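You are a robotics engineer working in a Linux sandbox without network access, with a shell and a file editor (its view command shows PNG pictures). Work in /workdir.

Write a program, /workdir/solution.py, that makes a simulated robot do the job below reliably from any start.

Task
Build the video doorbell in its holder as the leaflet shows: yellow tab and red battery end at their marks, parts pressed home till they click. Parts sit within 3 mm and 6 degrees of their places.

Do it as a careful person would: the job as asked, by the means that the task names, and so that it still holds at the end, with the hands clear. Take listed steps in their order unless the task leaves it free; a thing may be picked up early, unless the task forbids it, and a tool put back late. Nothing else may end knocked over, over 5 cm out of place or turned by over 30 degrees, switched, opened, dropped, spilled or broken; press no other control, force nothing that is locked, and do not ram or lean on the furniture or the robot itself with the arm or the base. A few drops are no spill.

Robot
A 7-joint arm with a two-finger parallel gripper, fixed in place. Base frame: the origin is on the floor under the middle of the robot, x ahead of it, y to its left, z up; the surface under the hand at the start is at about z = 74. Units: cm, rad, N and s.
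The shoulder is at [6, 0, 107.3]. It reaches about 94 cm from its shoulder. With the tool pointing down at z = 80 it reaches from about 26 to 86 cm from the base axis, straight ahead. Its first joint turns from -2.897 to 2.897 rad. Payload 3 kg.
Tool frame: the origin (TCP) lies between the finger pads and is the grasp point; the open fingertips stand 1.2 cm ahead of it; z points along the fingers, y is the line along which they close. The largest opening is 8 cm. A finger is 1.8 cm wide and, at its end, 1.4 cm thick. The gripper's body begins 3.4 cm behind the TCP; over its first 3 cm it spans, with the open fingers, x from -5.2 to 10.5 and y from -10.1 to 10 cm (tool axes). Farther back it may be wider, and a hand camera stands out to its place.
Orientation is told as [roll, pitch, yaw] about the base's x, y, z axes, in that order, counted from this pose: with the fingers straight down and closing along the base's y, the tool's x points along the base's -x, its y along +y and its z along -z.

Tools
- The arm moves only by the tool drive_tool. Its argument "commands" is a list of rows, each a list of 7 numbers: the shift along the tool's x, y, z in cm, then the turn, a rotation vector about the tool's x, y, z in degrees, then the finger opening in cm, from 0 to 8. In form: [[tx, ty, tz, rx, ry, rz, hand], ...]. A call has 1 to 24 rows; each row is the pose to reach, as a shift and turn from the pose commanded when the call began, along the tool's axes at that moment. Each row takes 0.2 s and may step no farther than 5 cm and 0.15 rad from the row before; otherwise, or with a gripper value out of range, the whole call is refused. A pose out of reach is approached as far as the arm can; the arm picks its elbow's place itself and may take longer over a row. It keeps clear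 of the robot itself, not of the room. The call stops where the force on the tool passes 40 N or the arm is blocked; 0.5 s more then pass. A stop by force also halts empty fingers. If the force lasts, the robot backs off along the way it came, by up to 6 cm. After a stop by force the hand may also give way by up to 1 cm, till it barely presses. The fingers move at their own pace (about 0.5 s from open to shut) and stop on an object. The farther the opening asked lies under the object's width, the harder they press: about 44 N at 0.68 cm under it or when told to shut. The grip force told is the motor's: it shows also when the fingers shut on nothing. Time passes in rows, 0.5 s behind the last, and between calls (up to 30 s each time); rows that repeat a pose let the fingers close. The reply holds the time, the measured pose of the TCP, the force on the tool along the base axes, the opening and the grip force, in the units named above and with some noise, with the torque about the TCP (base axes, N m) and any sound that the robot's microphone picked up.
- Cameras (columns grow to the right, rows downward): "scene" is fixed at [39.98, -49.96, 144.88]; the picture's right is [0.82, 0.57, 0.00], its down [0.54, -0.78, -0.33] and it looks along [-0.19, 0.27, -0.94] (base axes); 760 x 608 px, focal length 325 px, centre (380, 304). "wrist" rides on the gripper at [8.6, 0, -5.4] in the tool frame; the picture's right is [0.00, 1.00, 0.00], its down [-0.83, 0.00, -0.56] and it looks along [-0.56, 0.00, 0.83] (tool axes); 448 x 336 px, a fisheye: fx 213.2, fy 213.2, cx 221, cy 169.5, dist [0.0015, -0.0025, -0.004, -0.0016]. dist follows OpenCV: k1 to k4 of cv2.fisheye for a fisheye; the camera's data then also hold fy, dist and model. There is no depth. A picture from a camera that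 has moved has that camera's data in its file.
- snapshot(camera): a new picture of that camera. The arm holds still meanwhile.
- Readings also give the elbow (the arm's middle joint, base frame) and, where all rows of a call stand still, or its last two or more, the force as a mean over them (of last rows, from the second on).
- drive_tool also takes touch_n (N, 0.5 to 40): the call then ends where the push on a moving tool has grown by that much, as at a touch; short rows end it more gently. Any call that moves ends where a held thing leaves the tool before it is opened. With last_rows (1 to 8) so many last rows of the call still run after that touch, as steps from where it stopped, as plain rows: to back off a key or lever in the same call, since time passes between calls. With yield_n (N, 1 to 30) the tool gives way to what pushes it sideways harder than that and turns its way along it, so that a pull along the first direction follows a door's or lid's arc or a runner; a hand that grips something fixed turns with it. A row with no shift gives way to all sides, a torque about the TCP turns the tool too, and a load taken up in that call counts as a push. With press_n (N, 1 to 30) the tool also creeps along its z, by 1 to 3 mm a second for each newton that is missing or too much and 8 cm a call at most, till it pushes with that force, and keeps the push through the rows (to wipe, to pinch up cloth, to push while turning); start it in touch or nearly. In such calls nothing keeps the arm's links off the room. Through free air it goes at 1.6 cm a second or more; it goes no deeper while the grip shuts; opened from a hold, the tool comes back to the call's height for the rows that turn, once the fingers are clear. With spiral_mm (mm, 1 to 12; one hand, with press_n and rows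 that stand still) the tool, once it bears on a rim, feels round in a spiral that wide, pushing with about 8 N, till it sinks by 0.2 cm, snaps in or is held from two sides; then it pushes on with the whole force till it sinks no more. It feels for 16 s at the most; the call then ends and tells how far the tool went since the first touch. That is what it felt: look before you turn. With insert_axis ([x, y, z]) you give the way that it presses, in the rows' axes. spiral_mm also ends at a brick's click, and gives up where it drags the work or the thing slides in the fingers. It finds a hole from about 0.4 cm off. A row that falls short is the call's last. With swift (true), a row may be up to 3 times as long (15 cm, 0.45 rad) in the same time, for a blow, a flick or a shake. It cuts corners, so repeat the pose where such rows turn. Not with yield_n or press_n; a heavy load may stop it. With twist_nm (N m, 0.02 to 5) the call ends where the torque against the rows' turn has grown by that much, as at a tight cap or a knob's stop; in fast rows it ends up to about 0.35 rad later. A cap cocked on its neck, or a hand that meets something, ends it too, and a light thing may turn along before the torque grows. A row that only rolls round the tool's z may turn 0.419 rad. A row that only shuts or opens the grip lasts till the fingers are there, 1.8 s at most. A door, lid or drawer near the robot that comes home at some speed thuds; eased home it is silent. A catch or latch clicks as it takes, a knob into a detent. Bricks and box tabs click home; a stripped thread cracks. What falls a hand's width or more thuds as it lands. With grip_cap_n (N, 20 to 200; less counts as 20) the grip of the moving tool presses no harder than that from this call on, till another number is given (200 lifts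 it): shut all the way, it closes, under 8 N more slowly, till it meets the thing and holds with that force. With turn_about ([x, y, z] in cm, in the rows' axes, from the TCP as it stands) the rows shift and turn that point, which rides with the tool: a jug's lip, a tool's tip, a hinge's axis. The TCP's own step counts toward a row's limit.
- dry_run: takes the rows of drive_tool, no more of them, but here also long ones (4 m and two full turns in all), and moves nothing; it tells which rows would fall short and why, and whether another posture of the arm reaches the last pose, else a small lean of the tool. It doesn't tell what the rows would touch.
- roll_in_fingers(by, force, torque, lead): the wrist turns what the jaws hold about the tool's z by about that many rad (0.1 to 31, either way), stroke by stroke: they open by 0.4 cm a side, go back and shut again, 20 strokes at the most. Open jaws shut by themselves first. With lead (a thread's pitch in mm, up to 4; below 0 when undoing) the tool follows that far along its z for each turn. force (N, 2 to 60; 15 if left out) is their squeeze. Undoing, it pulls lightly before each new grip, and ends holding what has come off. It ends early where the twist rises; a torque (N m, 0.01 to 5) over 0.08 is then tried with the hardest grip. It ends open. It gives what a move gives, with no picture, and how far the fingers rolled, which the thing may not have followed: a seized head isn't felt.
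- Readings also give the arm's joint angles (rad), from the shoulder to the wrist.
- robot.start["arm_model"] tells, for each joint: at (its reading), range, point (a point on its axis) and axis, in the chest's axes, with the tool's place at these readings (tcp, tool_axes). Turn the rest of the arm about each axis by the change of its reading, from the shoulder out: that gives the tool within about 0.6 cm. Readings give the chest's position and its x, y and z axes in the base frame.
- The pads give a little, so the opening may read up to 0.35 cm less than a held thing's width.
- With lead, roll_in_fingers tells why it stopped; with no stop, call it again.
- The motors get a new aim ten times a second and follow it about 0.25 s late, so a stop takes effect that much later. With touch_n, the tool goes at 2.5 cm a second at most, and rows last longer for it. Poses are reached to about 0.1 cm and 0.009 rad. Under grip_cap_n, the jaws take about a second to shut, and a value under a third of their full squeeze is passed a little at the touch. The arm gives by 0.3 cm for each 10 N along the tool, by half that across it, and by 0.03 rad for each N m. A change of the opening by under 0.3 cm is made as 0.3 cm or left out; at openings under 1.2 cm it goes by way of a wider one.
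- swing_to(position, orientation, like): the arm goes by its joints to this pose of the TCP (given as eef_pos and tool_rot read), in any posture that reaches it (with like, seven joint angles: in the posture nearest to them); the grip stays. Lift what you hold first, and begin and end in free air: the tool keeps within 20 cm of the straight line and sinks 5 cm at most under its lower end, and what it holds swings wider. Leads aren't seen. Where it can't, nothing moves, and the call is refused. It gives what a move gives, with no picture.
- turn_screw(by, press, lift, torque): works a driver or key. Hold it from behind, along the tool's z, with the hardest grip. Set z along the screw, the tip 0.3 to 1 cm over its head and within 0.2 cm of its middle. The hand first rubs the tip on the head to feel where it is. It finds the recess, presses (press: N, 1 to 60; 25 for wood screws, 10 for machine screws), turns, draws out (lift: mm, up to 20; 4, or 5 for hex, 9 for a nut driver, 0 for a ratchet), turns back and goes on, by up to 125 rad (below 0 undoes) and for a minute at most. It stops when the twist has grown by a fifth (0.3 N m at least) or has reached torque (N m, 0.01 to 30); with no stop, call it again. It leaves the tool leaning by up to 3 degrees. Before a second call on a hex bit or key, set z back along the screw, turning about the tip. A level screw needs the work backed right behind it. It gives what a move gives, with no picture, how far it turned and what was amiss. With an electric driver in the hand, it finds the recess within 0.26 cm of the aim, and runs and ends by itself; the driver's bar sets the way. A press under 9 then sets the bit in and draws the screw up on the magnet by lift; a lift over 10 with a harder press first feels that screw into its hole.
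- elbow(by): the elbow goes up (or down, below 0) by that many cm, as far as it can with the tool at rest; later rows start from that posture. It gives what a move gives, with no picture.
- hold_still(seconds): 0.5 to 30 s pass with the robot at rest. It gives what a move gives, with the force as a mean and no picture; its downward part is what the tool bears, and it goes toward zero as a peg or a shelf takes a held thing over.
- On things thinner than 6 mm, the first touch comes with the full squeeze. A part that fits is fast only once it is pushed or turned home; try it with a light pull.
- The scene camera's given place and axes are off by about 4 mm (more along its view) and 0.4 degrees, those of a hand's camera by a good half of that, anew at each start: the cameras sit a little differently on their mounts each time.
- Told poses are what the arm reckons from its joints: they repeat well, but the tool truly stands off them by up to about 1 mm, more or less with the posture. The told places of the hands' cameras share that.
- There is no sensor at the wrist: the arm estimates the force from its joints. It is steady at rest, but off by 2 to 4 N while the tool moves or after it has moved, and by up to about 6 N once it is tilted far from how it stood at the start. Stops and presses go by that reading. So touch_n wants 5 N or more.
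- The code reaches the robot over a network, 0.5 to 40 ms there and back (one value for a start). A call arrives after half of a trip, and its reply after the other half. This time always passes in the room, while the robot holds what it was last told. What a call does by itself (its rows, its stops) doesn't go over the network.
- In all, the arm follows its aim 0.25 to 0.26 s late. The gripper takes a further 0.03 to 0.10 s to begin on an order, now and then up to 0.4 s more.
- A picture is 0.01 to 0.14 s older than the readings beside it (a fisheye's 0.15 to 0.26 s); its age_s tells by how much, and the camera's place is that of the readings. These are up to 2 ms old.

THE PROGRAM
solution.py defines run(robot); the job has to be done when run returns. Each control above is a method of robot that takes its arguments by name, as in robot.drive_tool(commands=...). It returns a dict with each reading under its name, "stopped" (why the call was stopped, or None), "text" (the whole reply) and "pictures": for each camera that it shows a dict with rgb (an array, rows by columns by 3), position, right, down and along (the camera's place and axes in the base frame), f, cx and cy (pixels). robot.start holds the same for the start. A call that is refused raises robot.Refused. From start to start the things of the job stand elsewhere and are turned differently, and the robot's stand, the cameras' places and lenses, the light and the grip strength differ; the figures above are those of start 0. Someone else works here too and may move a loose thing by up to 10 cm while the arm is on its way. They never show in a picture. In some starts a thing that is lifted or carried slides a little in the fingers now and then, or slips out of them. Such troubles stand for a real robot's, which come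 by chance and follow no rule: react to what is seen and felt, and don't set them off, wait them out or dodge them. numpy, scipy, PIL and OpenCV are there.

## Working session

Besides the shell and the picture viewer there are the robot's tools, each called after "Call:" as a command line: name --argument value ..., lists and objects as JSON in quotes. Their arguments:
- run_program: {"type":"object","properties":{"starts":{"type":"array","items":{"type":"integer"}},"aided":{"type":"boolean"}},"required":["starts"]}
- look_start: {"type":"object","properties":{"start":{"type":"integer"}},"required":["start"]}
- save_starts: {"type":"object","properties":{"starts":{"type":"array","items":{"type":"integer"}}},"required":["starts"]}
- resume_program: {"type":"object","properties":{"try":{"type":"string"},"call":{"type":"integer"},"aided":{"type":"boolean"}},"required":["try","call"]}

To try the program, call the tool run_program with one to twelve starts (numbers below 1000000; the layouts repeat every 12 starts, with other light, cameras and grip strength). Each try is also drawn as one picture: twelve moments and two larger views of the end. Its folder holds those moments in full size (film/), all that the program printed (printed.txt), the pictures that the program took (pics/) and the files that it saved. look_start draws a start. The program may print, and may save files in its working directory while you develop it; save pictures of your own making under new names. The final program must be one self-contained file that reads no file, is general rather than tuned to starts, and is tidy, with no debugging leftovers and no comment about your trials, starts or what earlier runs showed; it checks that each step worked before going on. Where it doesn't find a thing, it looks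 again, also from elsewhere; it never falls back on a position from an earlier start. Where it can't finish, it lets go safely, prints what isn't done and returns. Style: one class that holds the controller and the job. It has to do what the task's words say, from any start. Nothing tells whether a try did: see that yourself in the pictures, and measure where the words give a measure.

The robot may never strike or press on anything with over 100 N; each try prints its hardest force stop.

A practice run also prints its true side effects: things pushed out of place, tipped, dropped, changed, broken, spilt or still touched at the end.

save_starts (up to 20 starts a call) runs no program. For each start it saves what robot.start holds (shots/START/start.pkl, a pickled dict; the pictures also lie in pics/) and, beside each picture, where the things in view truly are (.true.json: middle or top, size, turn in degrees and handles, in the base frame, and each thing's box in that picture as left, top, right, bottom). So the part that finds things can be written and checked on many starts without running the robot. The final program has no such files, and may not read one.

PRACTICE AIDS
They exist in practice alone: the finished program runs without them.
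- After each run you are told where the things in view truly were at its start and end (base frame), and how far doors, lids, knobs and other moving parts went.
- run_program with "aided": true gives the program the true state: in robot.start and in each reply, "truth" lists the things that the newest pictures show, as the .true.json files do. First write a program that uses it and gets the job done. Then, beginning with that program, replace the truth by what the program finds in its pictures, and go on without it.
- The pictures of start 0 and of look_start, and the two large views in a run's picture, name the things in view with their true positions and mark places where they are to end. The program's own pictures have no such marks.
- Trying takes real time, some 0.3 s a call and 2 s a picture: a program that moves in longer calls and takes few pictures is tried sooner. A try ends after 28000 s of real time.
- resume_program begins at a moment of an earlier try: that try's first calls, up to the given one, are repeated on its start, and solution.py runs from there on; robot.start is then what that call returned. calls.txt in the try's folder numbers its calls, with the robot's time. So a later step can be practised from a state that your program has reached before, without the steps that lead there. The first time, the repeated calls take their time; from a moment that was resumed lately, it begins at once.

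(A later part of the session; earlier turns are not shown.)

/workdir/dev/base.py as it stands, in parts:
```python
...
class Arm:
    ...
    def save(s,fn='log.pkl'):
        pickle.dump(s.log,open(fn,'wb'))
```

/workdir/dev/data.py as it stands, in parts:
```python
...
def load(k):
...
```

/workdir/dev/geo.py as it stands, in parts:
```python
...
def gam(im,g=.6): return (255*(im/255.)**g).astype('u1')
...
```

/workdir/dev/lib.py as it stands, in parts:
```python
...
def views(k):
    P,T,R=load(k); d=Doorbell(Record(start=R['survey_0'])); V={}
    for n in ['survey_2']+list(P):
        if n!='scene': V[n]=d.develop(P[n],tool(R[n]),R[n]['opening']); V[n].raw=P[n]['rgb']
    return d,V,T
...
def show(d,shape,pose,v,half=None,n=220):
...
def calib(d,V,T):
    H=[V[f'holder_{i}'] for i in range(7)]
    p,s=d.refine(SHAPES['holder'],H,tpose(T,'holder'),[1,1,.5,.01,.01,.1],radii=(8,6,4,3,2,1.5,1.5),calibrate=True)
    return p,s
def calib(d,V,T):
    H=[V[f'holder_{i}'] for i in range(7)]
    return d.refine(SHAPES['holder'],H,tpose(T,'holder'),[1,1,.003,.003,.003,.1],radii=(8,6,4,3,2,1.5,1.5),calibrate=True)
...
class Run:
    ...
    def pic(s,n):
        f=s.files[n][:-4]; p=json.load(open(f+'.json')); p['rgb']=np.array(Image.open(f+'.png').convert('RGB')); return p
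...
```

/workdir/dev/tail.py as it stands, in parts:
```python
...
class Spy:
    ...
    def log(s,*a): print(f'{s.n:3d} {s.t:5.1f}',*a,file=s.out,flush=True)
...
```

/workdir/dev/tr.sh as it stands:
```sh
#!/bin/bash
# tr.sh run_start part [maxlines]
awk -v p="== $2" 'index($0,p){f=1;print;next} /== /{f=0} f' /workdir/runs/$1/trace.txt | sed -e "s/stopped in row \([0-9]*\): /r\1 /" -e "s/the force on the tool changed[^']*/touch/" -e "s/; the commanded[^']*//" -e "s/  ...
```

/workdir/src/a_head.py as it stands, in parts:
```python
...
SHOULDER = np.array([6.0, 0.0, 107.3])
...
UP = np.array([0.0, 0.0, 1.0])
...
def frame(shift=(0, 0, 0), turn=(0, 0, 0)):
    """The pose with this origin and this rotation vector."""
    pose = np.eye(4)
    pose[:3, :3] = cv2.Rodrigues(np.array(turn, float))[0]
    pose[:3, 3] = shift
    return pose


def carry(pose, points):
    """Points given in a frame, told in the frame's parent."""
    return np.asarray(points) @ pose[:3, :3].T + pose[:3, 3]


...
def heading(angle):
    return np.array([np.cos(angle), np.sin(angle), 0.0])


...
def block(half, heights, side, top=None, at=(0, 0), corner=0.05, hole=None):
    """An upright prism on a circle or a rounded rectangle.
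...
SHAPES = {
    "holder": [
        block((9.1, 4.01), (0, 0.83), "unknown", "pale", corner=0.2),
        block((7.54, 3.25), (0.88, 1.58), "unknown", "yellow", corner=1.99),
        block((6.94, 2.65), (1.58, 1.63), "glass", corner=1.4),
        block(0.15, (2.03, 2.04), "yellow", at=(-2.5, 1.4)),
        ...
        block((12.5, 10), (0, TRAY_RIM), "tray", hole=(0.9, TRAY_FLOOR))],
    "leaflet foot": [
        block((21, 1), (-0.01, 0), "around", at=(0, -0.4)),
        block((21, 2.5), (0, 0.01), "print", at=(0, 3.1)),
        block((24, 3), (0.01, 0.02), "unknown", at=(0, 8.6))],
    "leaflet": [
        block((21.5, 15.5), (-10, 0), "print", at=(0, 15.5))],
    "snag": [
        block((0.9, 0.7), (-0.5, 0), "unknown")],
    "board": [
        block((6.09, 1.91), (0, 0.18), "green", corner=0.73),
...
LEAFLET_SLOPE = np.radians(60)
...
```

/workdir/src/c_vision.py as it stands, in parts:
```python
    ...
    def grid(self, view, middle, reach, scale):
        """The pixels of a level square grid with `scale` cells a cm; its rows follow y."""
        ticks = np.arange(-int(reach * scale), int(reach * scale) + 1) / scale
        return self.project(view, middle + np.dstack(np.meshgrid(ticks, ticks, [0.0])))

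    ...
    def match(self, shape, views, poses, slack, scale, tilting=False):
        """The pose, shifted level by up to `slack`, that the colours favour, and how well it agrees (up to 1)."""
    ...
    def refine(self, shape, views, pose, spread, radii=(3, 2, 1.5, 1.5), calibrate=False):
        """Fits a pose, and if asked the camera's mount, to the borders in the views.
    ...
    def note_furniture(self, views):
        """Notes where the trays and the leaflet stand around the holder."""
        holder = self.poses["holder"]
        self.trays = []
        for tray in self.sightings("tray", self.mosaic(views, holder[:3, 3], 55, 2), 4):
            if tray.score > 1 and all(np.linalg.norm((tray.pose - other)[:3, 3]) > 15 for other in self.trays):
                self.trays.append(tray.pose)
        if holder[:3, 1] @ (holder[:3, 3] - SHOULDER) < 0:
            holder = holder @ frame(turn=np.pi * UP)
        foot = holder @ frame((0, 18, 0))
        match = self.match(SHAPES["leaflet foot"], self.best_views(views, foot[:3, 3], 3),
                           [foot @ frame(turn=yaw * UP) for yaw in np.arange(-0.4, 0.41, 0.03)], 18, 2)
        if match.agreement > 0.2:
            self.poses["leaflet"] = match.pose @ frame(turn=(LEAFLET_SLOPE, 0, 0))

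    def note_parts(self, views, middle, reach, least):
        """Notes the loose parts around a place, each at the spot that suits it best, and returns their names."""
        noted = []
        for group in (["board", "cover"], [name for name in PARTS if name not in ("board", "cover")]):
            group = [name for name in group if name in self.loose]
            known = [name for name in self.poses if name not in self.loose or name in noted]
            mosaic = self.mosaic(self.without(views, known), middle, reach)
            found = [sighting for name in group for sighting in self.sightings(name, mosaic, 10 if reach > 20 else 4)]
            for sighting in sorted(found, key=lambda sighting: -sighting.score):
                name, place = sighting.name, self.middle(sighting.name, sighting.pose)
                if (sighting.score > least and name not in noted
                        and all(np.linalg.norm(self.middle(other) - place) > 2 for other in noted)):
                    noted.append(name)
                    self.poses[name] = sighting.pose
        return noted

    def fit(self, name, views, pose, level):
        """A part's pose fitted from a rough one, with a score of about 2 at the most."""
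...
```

View /workdir/start0/pics/000_scene.png

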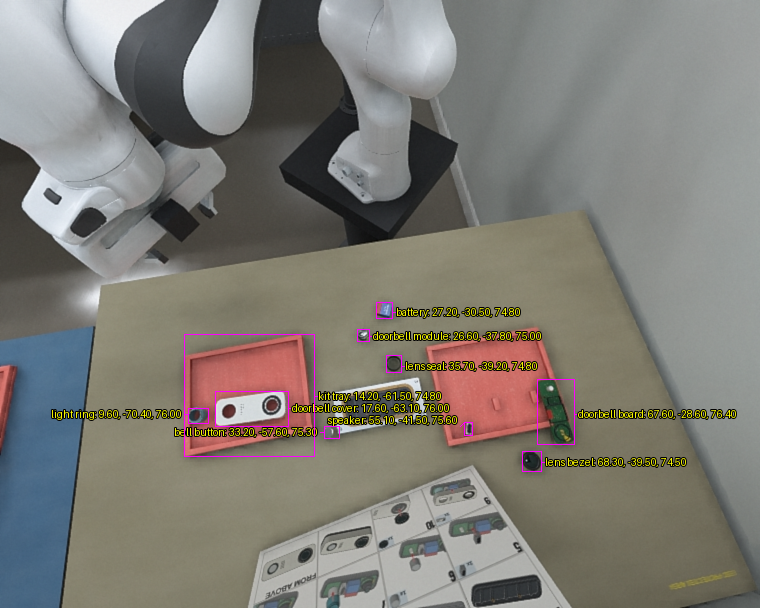

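```bash
cd /workdir; ls runs/016_start28 runs/016_start28/film; ls shots | head -30; cat dev/data.py dev/geo.py | head -80; python - <<'E'
import json,glob
f=sorted(glob.glob('/workdir/shots/*/pics/*scene*.true.json'))[0]
print(f); 
for t in json.load(open(f)): print(t)
E
```

```text
runs/016_start28:
calls.txt
film
film.png
log.pkl
pics
printed.txt
solution.py
trace.txt

runs/016_start28/film:
00_0s.png
01_17s.png
02_28s.png
03_60s.png
04_80s.png
05_98s.png
06_112s.png
07_133s.png
08_157s.png
09_185s.png
10_207s.png
11_235s.png
0
1
10
11
2
3
4
5
6
7
8
9
import glob,pickle,numpy as np
def load(k):
    L=pickle.load(open(glob.glob(f'/workdir/runs/01[34]_start{k}/log.pkl')[0],'rb')); T={}; trays=[]
    for l in L:
        for t in l['truth'] or []:
            if t['name']=='kit tray':
                if not any(np.hypot(*(np.array(t['centre'])-u['centre'])[:2])<3 for u in trays): trays.append(t)
            else: T[t['name']]=t
    T['trays']=trays
    return {l['name']:l['pic'] for l in L},T,{l['name']:l['read'] for l in L}
import numpy as np, cv2, pickle, json
def ray(p,u,v):
    x=(np.asarray(u,float)-p['cx'])/p['f']; y=(np.asarray(v,float)-p['cy'])/p.get('fy',p['f'])
    if p.get('model')=='fisheye':
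        rd=np.hypot(x,y); th=rd.copy(); k=p['dist']
        for _ in range(6): th=rd/(1+k[0]*th**2+k[1]*th**4+k[2]*th**6+k[3]*th**8)
        s=np.sin(th)/np.maximum(rd,1e-9); c=np.stack([x*s,y*s,np.cos(th)],-1)
    else:
        c=np.stack([x,y,np.ones_like(x)],-1); c/=np.linalg.norm(c,axis=-1,keepdims=True)
    return c@np.array([p['right'],p['down'],p['along']])
def proj(p,P):
    c=(np.asarray(P,float)-np.array(p['position']))@np.array([p['right'],p['down'],p['along']]).T
    if p.get('model')=='fisheye':
        r=np.hypot(c[...,0],c[...,1]); th=np.arctan2(r,c[...,2]); k=p['dist']
        s=th*(1+k[0]*th**2+k[1]*th**4+k[2]*th**6+k[3]*th**8)/np.maximum(r,1e-9)
    else: s=1/c[...,2]
    return np.stack([p['cx']+p['f']*c[...,0]*s,p['cy']+p.get('fy',p['f'])*c[...,1]*s],-1)
def onz(p,u,v,z):
    d=ray(p,u,v); o=np.array(p['position']); return o+d*((z-o[2])/d[...,2])[...,None]
def tri(obs):
    A=np.zeros((3,3));b=np.zeros(3)
    for p,u,v in obs:
        d=ray(p,u,v); M=np.eye(3)-np.outer(d,d); A+=M;b+=M@np.array(p['position'])
    return np.linalg.solve(A,b)
def ortho(p,c,z,half,ppc,yaw=0,interp=cv2.INTER_CUBIC):
    hx,hy=half if np.ndim(half) else (half,half)
    a=np.arange(-hx*ppc,hx*ppc+1)/ppc; b=np.arange(-hy*ppc,hy*ppc+1)/ppc
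    X,Y=np.meshgrid(a,-b); co,si=np.cos(yaw),np.sin(yaw)
    P=np.stack([c[0]+co*X-si*Y,c[1]+si*X+co*Y,np.full_like(X,z)],-1)
    uv=proj(p,P).astype(np.float32)
    return cv2.remap(p['rgb'],uv[...,0],uv[...,1],interp)
def save(fn,im): cv2.imwrite(fn,np.ascontiguousarray(im[...,::-1]))
def grid(ims,n):
    ims=list(ims); h=max(i.shape[0] for i in ims); w=max(i.shape[1] for i in ims)
    ims=[np.pad(i,((0,h-i.shape[0]),(0,w-i.shape[1]),(0,0))) for i in ims]
    while len(ims)%n: ims.append(np.zeros_like(ims[0]))
    return np.vstack([np.hstack(ims[i:i+n]) for i in range(0,len(ims),n)])
def crop(p,c,half,n=300,g=.6):
    o=np.array(p['position']); d=np.array(c)-o; d/=np.linalg.norm(d)
    r=np.array(p['right'])-d*(d@p['right']); r/=np.linalg.norm(r); dn=np.cross(d,r)
    hx,hy=half if np.ndim(half) else (half,half)
    a,b=np.meshgrid(np.linspace(-hx,hx,n),np.linspace(-hy,hy,int(n*hy/hx)))
    uv=proj(p,np.array(c)+a[...,None]*r+b[...,None]*dn).astype('f4')
    im=cv2.remap(p['rgb'],uv[...,0],uv[...,1],cv2.INTER_CUBIC)
    return (255*(im/255.)**g).astype('u1')[::-1,::-1]
def gam(im,g=.6): return (255*(im/255.)**g).astype('u1')
def ticks(im,half,ppc,st=1):
    im=im.copy(); hx,hy=half
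    for x in np.arange(-int(hx),int(hx)+.1,st):
        u=int(round((x+hx)*ppc)); cv2.line(im,(u,0),(u,8 if x else 20),(255,255,0),1); cv2.line(im,(u,im.shape[0]-8),(u,im.shape[0]),(255,255,0),1)
    for y in np.arange(-int(hy),int(hy)+.1,st):
        v=int(round((hy-y)*ppc)); cv2.line(im,(0,v),(8 if y else 20,v),(255,255,0),1)
    return im
/workdir/shots/0/pics/000_scene.true.json
time_s
things
```

```bash
cd /workdir/dev; ./tr.sh 016_start26 board 8; ./tr.sh 016_start28 board 14; ./tr.sh 016_start34 speaker 6; ./tr.sh 016_start24 bezel 10
cat > u1.py <<'E'
from lib import *
ims=[]
for run,name in (('016_start26','board'),('016_start28','board'),('016_start34','speaker'),('016_start24','bezel')):
    R=Run(run); S=[x for x in R.shots if x['name']==name and x['tag']=='inspect']
    x=S[-1] if name=='bezel' else S[1]
    ims.append(gam(R.pic(x['n'])['rgb'],.8))
save('/workdir/v/a.png',grid(ims,2))
E
python u1.py
```

```text
 37 41.7 == board
 41 56.9 inspect [60.7 27.5] score 1.69 level True z 0.03 tilt 0 [err 0.1 -0.1 -0.0 y0 true tilt 0]
 41 56.9 pick o 8.0
 41 56.9 !! pick there is no room to take the board
 47 65.5 inspect [60.8 27.5] score 1.74 level True z 0.06 tilt 0 [err 0.1 -0.1 0.0 y0 true tilt 0]
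 47 65.5 pick o 8.0
 47 65.5 !! pick there is no room to take the board
 53 73.7 inspect [60.8 27.5] score 1.71 level True z 0.07 tilt 0 [err 0.1 -0.1 0.0 y0 true tilt 0]
 37 40.7 == board
 41 55.0 inspect [72.8 50.4] score 1.81 level True z 1.72 tilt 0 [err 0.1 -0.2 -0.0 y0 true tilt 0]
 48 68.0 pick direct False cost 6.0 lean 15 pitch 15 strain 0.0 room 0.45 [err 0.1 -0.1 -0.0 y0 true tilt 0] o 0.78
 48 68.0 !! pick the fingers did not close on the board as planned
 55 75.9 inspect [72.9 50.4] score 1.80 level True z 1.76 tilt 0 [err 0.0 -0.0 0.0 y1 true tilt 0]
 65 91.6 pick direct False cost 4.9 lean 7 pitch 8 strain 0.7 room 0.40 [err 0.0 -0.1 0.0 y0 true tilt 0] o 0.75
 65 91.6 !! pick the fingers did not close on the board as planned
 72 100.0 inspect [72.8 50.3] score 1.82 level True z 1.67 tilt 0 [err 0.1 -0.1 -0.1 y0 true tilt 0]
 78 112.4 pick direct False cost 6.0 lean 15 pitch 15 strain 0.0 room 0.45 [err 0.1 -0.1 -0.0 y0 true tilt 0] o 0.78
 78 112.4 !! pick the fingers did not close on the board as planned
 85 120.8 inspect [72.9 50.1] score 1.76 level True z 1.77 tilt 0 [err 0.1 -0.1 0.0 y-0 true tilt 0]
 95 137.5 pick direct False cost 4.9 lean 7 pitch 7 strain 0.6 room 0.39 [err 0.1 -0.1 0.0 y-0 true tilt 0] o 0.75
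 95 137.5 !! pick the fingers did not close on the board as planned
102 144.9 inspect [72.9 50.1] score 1.77 level True z 1.71 tilt 0 [err 0.1 -0.1 -0.0 y0 true tilt 0]
149 229.3 == speaker
153 234.5 inspect [39.3 50.9] score 1.65 level True z -0.06 tilt 0 [err 0.2 -0.1 -0.0 y0 true tilt 0]
153 234.5 pick o 7.99
153 234.5 !! pick there is no room to take the speaker
159 243.7 inspect [39.4 51. ] score 1.57 level True z -0.06 tilt 0 [err 0.1 -0.1 -0.0 y-179 true tilt 0]
159 243.7 pick o 7.99
352 508.7 == bezel
356 514.2 inspect [ 68.2 -39.5] score 1.67 level True z -0.04 tilt 0 [err -0.1 -0.1 -0.0 y0 true tilt 0]
366 529.6 pick direct True cost 0.0 lean 0 pitch 0 strain 0.0 room 0.51 [err -0.1 -0.0 0.1 y0 true tilt 0] o 0.0
366 529.6 !! pick the fingers did not close on the bezel as planned
377 543.7 inspect [ 68.2 -39.5] score 1.59 level True z -0.01 tilt 0 [err -0.1 0.0 0.0 y0 true tilt 0]
377 543.7 pick o 7.99
377 543.7 !! pick there is no room to take the bezel
383 553.3 inspect [ 68. -48.5] score 1.63 level True z -0.02 tilt 0 [err -0.1 0.0 0.0 y0 true tilt 0]
383 553.3 pick o 7.99
383 553.3 !! pick there is no room to take the bezel
```

View /workdir/v/a.png

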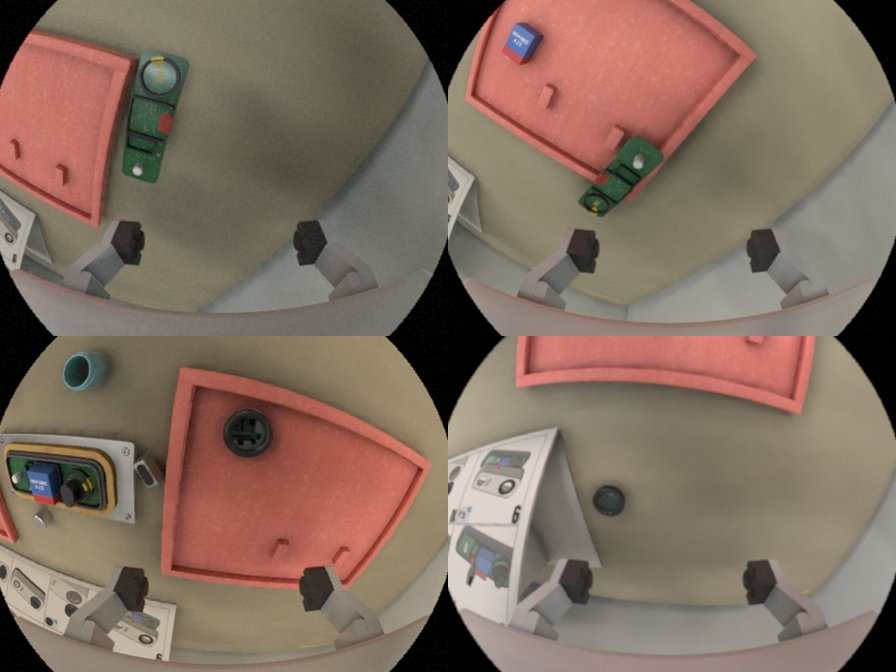

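```bash
cd /workdir/dev; cat t2.py | head -40; python - <<'E'
from data import *
P,T,R=load(12)
print([k for k in T]); 
for k,t in T.items():
    if k!='trays' and ('leaf' in k or 'holder' in k or 'shell' in k): print(t)
print(T['trays'][0]); print(list(P))
E
grep -l leaflet *.py
```

```text
from lib import *
for k in map(int,sys.argv[1:]):
    d,V,T=views(k); hp,_=calib(d,V,T); t=time.time(); d.poses['holder']=hp
    S=[V[f'survey_{i}'] for i in range(10)]; d.note_furniture(S); t1=time.time()
    L=T['leaflet']; q=d.poses.get('leaflet'); y=np.radians(L['yaw']); foot=np.array(L['centre'])-9.65*heading(y+np.pi/2)
    print(k,'leaf',None if q is None else np.round(carry(frame(turn=-y*UP),q[:3,3]-foot)[:2],1),round(np.degrees(np.arctan2(q[1,0],q[0,0]))-L['yaw']),'trays',[round(min(np.hypot(*(p[:2,3]-t['centre'][:2])) for t in T['trays']),1) for p in d.trays],end=' ')
    log=[]; f=d.sightings
    def g(*a): r=f(*a); log.extend(r); return r
    d.sightings=g
    N=d.note_parts(S,hp[:3,3],55); err=lambda n,p=None:np.hypot(*(d.middle(n,p)-T[NAMES[n]]['centre'])[:2])
    print({n:round(err(n),1) if n in N else None for n in PARTS if n not in N or err(n)>.8},f'{t1-t:.1f} {time.time()-t1:.1f}s')
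    print('    ',' '.join('%s %.1f/%.1f'%(n[:4],max([s.score for s in log if s.name==n and err(n,s.pose)<1.5]+[0]),max([s.score for s in log if s.name==n and err(n,s.pose)>=1.5]+[0])) for n in PARTS))
['doorbell board', 'speaker', 'light ring', 'lens seal', 'doorbell module', 'battery', 'bell button', 'doorbell cover', 'lens bezel', 'doorbell shell', 'leaflet', 'round board', 'trays']
{'name': 'doorbell shell', 'centre': [38.1, -47.9, 75.4], 'size': [13.6, 5.0, 1.3], 'yaw': -135.0, 'tilt': 0, 'foot_top_z': [74.8, 76.1]}
{'name': 'leaflet', 'centre': [55.2, -69.7, 87.3], 'size': [42.0, 19.3, 26.5], 'yaw': -126.0, 'tilt': 0, 'foot_top_z': [74.0, 100.5]}
{'name': 'kit tray', 'centre': [14.2, -61.5, 74.8], 'size': [25.0, 20.0, 1.7], 'yaw': -134.0, 'tilt': 0, 'foot_top_z': [74.0, 75.7]}
['high_0', 'high_1', 'high_2', 'scene', 'survey_0', 'survey_1', 'survey_2', 'survey_3', 'survey_4', 'survey_5', 'survey_6', 'survey_7', 'survey_8', 'survey_9', 'holder_0', 'holder_1', 'holder_2', 'holder_3', 'holder_4', 'holder_5', 'holder_6', 'light ring_0', 'light ring_1', 'doorbell cover_0', 'doorbell cover_1', 'bell button_0', 'bell button_1', 'doorbell module_0', 'doorbell module_1', 'battery_0', 'battery_1', 'lens seal_0', 'lens seal_1', 'speaker_0', 'speaker_1', 'lens bezel_0', 'lens bezel_1', 'doorbell board_0', 'doorbell board_1']
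c1.py
q1.py
q2.py
t2.py
tail.py
```

```bash
cd /workdir/dev; cat > u2.py <<'E'
from lib import *
SH=[block((25,5.5),(-0.02,-0.01),"around",at=(0,4)),block((21,4.7),(-0.01,0),"print",at=(0,4.8)),block((27,1),(0,0.01),"vague",at=(0,10))]
ims=[]
for k in range(12,24):
    d,V,T=views(k); hp,_=calib(d,V,T); t=time.time(); d.poses['holder']=hp
    S=[V[f'survey_{i}'] for i in range(10)]; d.note_furniture(S); t1=time.time()
    L=T['leaflet']; q=d.poses.get('leaflet'); y=np.radians(L['yaw']); foot=np.array(L['centre'])-9.65*heading(y+np.pi/2)
    e=lambda q:(np.round(carry(frame(turn=-y*UP),q[:3,3]-foot)[:2],1),round(np.degrees(np.arctan2(q[1,0],q[0,0]))-L['yaw']))
    holder=hp
    if holder[:3, 1] @ (holder[:3, 3] - SHOULDER) < 0: holder = holder @ frame(turn=np.pi * UP)
    f=holder@frame((0,18,0)); t=time.time()
    m=d.match(SH,S[1:4],[f@frame(turn=yaw*UP)@frame(turn=(LEAFLET_SLOPE,0,0)) for yaw in np.arange(-.4,.41,.03)],18,2)
    r,s=d.refine(SH,S,m.pose,(1,.5,.5,.003,.03,.03),(6,4,3,2))
    print(k,e(q),'match',e(m.pose),round(m.agreement,2),'ref',e(r),round(r[2,3]-74,1),round(s,2),round(time.time()-t,1),'rel',np.round(carry(np.linalg.inv(holder),foot)[:2]))
    if k in(12,14): ims+=[show(d,SH,r,v,26,300) for v in (S[1],S[2],S[7])]
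save('/workdir/v/a.png',grid(ims,3))
E
python u2.py
```

```text
12 (array([ 0.5, -0.4]), 1) match (array([0.6, 0.3]), -1) 0.75 ref (array([-0.1, -0.3]), 0) 0.3 0.99 0.4 rel [ 5. 18.]
13 (array([-0.1,  0.1]), -1) match (array([-1.6,  0.6]), -1) 0.66 ref (array([ 0.1, -0.2]), -1) 0.4 0.89 0.3 rel [-11.  15.]
14 (array([-0.2,  0.2]), -1) match (array([-0.7,  0.7]), -1) 0.75 ref (array([ 0., -0.]), -1) 0.4 0.98 0.3 rel [-4. 16.]
15 (array([-0.1,  0.3]), 0) match (array([1. , 0.7]), 0) 0.68 ref (array([0.1, 0.1]), 0) 0.3 0.97 0.4 rel [ 6. 21.]
16 (array([0.2, 0.2]), 0) match (array([0.3, 0.6]), 0) 0.73 ref (array([0.1, 0. ]), 0) 0.4 0.99 0.4 rel [ 3. 19.]
17 (array([-0.2, -0.3]), -1) match (array([-0.6,  0.8]), -1) 0.63 ref (array([ 0. , -0.1]), -1) 0.4 0.94 0.3 rel [-5. 15.]
18 (array([ 0.1, -0.1]), 1) match (array([-0.7,  0.5]), 1) 0.7 ref (array([ 0.1, -0.1]), 0) 0.3 0.98 0.4 rel [-7. 17.]
19 (array([-0.1,  0.2]), 0) match (array([-0.4,  0.5]), 0) 0.73 ref (array([ 0.2, -0. ]), 0) 0.4 0.99 0.4 rel [-5. 19.]
20 (array([0.8, 0.2]), 0) match (array([1.9, 1.1]), 0) 0.73 ref (array([2., 0.]), 0) 0.5 0.76 0.4 rel [10. 16.]
21 (array([ 2.9, -0.6]), -1) match (array([0.9, 0.4]), -3) 0.72 ref (array([ 2. , -0.4]), -2) 0.2 0.74 0.3 rel [-14.  19.]
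22 (array([0.3, 0.3]), 0) match (array([1., 1.]), 1) 0.74 ref (array([-0.1,  0.1]), 0) 0.4 1.0 0.3 rel [ 7. 18.]
23 (array([-0.2, -0.1]), 0) match (array([0.6, 0.6]), 0) 0.77 ref (array([ 0. , -0.1]), 0) 0.4 1.0 0.4 rel [ 3. 18.]
```

View /workdir/v/a.png

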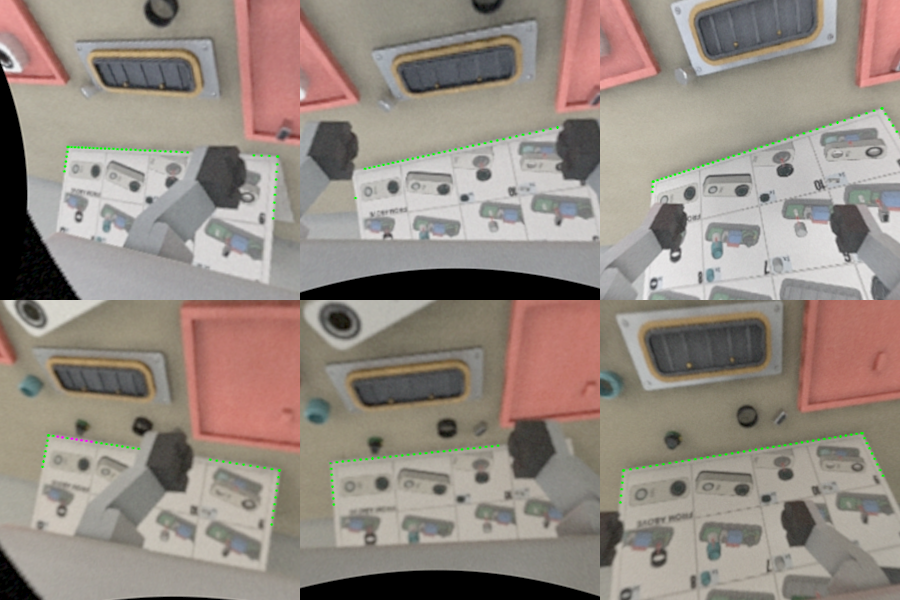

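```bash
cd /workdir/dev; python - <<'E'
import re
p='/workdir/src/a_head.py'; s=open(p).read()
old=s[s.index('    "leaflet foot": ['):s.index('    "snag": [')]
s=s.replace(old,'''    "leaflet foot": [
        block((25, 5.5), (-0.02, -0.01), "around", at=(0, 4)),
        block((21, 4.7), (-0.01, 0), "print", at=(0, 4.8)),
        block((27, 1), (0, 0.01), "vague", at=(0, 10))],
    "leaflet": [
        block((21.1, 15.5), (-1.5, 0), "print", at=(0, 15))],
    "leaflet base": [
        block((21.1, 9.7), (-1, 0.1), "print", at=(0, 9.7))],
''')
open(p,'w').write(s)
p='/workdir/src/c_vision.py'; s=open(p).read()
old=s[s.index('        foot = holder @ frame((0, 18, 0))'):s.index('    def note_parts')]
s=s.replace(old,'''        shape, foot, slope = SHAPES["leaflet foot"], holder @ frame((0, 18, 0.3)), frame(turn=(LEAFLET_SLOPE, 0, 0))
        match = self.match(shape, views[1:4], [foot @ frame(turn=yaw * UP) @ slope for yaw in np.arange(-0.4, 0.41, 0.03)],
                           18, 2)
        if match.agreement > 0.2:
            fits = [self.refine(shape, views, match.pose @ frame((side, 0, 0)), (1, 0.5, 0.5, 0.003, 0.03, 0.03),
                                (6, 4, 3, 2)) for side in (-3, -1.5, 0, 1.5, 3)]
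            self.poses["leaflet"] = max(fits, key=lambda fit: fit[1])[0]
            self.poses["leaflet base"] = self.poses["leaflet"] @ slope.T

''')
open(p,'w').write(s)
E
cat > u2.py <<'E'
from lib import *
for k in range(12,24):
    d,V,T=views(k); hp,_=calib(d,V,T); t=time.time(); d.poses['holder']=hp
    S=[V[f'survey_{i}'] for i in range(10)]; d.note_furniture(S); t1=time.time()
    L=T['leaflet']; q=d.poses.get('leaflet'); y=np.radians(L['yaw']); foot=np.array(L['centre'])-9.65*heading(y+np.pi/2)
    e=lambda q:(np.round(carry(frame(turn=-y*UP),q[:3,3]-foot)[:2],1),round(np.degrees(np.arctan2(q[1,0],q[0,0]))-L['yaw']))
    print(k,e(q),round(q[2,3]-74,1),round(t1-t,1))
E
python u2.py; cat > u3.py <<'E'
from lib import *
R=Run('016_start24'); S=[x for x in R.shots if x['name']=='bezel' and x['tag']=='inspect']
ims=[cv2.resize(gam(R.pic(x['n'])['rgb'],.8)[120:,:300],None,fx=1.6,fy=1.6,interpolation=cv2.INTER_CUBIC) for x in S[-2:]]
save('/workdir/v/a.png',grid(ims,2))
E
python u3.py
```

```text
12 (array([-0.1, -0.3]), 0) 0.3 1.3
13 (array([ 0.1, -0.2]), -1) 0.4 1.3
14 (array([ 0., -0.]), -1) 0.4 1.2
15 (array([0. , 0.1]), 0) 0.4 1.3
16 (array([ 0.1, -0. ]), 0) 0.4 1.3
17 (array([ 0. , -0.1]), -1) 0.4 1.3
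18 (array([ 0.1, -0.1]), 0) 0.3 1.3
19 (array([ 0.2, -0. ]), 0) 0.4 1.3
20 (array([-0.1,  0. ]), 0) 0.4 1.3
21 (array([ 3.1, -0.6]), -1) 0.4 1.3
22 (array([-0.1,  0.1]), 0) 0.4 1.2
23 (array([ 0. , -0.1]), 0) 0.4 1.2
```

View /workdir/v/a.png

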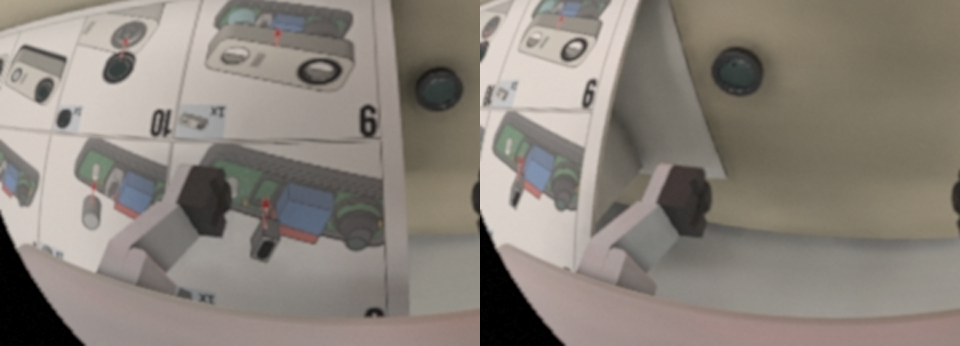

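```bash
cd /workdir/dev; cat > u2.py <<'E'
from lib import *
for k in (21,):
    d,V,T=views(k); hp,_=calib(d,V,T); t=time.time(); d.poses['holder']=hp
    S=[V[f'survey_{i}'] for i in range(10)]; d.note_furniture(S); t1=time.time()
    print(T['leaflet'])
    ims=[show(d,SHAPES['leaflet foot'],d.poses['leaflet'],v,28,300) for v in (S[0],S[2],S[3],S[6],S[7],S[8])]
save('/workdir/v/a.png',grid(ims,3))
E
python u2.py
```

```text
{'name': 'leaflet', 'centre': [89.0, 17.0, 87.3], 'size': [42.0, 19.3, 26.5], 'yaw': -90.0, 'tilt': 0, 'foot_top_z': [74.0, 100.5]}
```

View /workdir/v/a.png

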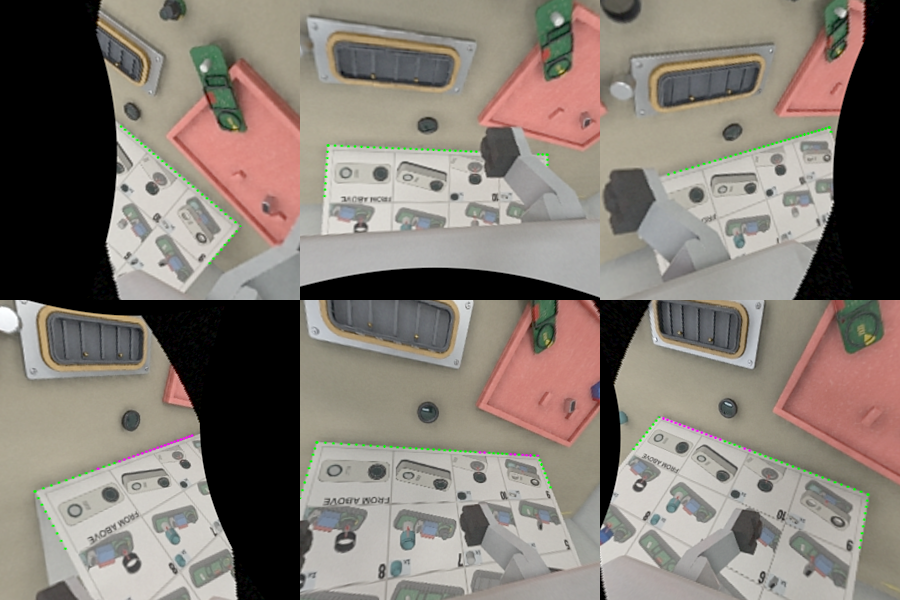

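```bash
cd /workdir/dev; python - <<'E'
from lib import *
L=pickle.load(open('/workdir/runs/014_start21/log.pkl','rb')); last=None
for l in L:
    for t in l['truth'] or []:
        if t['name']=='leaflet' and (t['centre'],t['yaw'])!=last: last=(t['centre'],t['yaw']); print(l['name'],last,np.round(l['read']['eef_pos']))
for k in range(24,36):
    R=Run(f'016_start{k}'); last=None; o=[]
    for x in R.shots:
        for t in x['truth']:
            if t['name']=='leaflet' and (t['centre'],t['yaw'])!=last: last=(t['centre'],t['yaw']); o.append((x['n'],x['tag'],last))
    print(k,o)
E
```

```text
survey_2 ([88.4, 13.7, 87.3], -91.0) [50.  2. 96.]
light ring_1 ([89.0, 17.0, 87.3], -90.0) [ 86. -14.  84.]
24 [(5, 'take_stock', ([55.0, -69.4, 87.3], -125.0))]
25 [(3, 'take_stock', ([85.7, 9.5, 87.3], -88.0))]
26 [(3, 'take_stock', ([91.8, -8.3, 87.3], -90.0))]
27 [(3, 'take_stock', ([69.9, 65.9, 87.3], -46.0))]
28 [(3, 'take_stock', ([99.2, 10.2, 87.3], -87.0))]
29 [(3, 'take_stock', ([85.6, -1.1, 87.3], -86.0))]
30 [(3, 'take_stock', ([62.3, 68.4, 87.3], -48.0))]
31 [(3, 'take_stock', ([64.4, 68.5, 87.3], -44.0))]
32 [(3, 'take_stock', ([86.3, -11.0, 87.3], -86.0))]
33 [(3, 'take_stock', ([88.4, 13.7, 87.3], -91.0))]
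34 [(3, 'take_stock', ([72.8, 59.6, 87.3], -47.0))]
35 [(3, 'take_stock', ([72.7, 59.0, 87.3], -42.0))]
```

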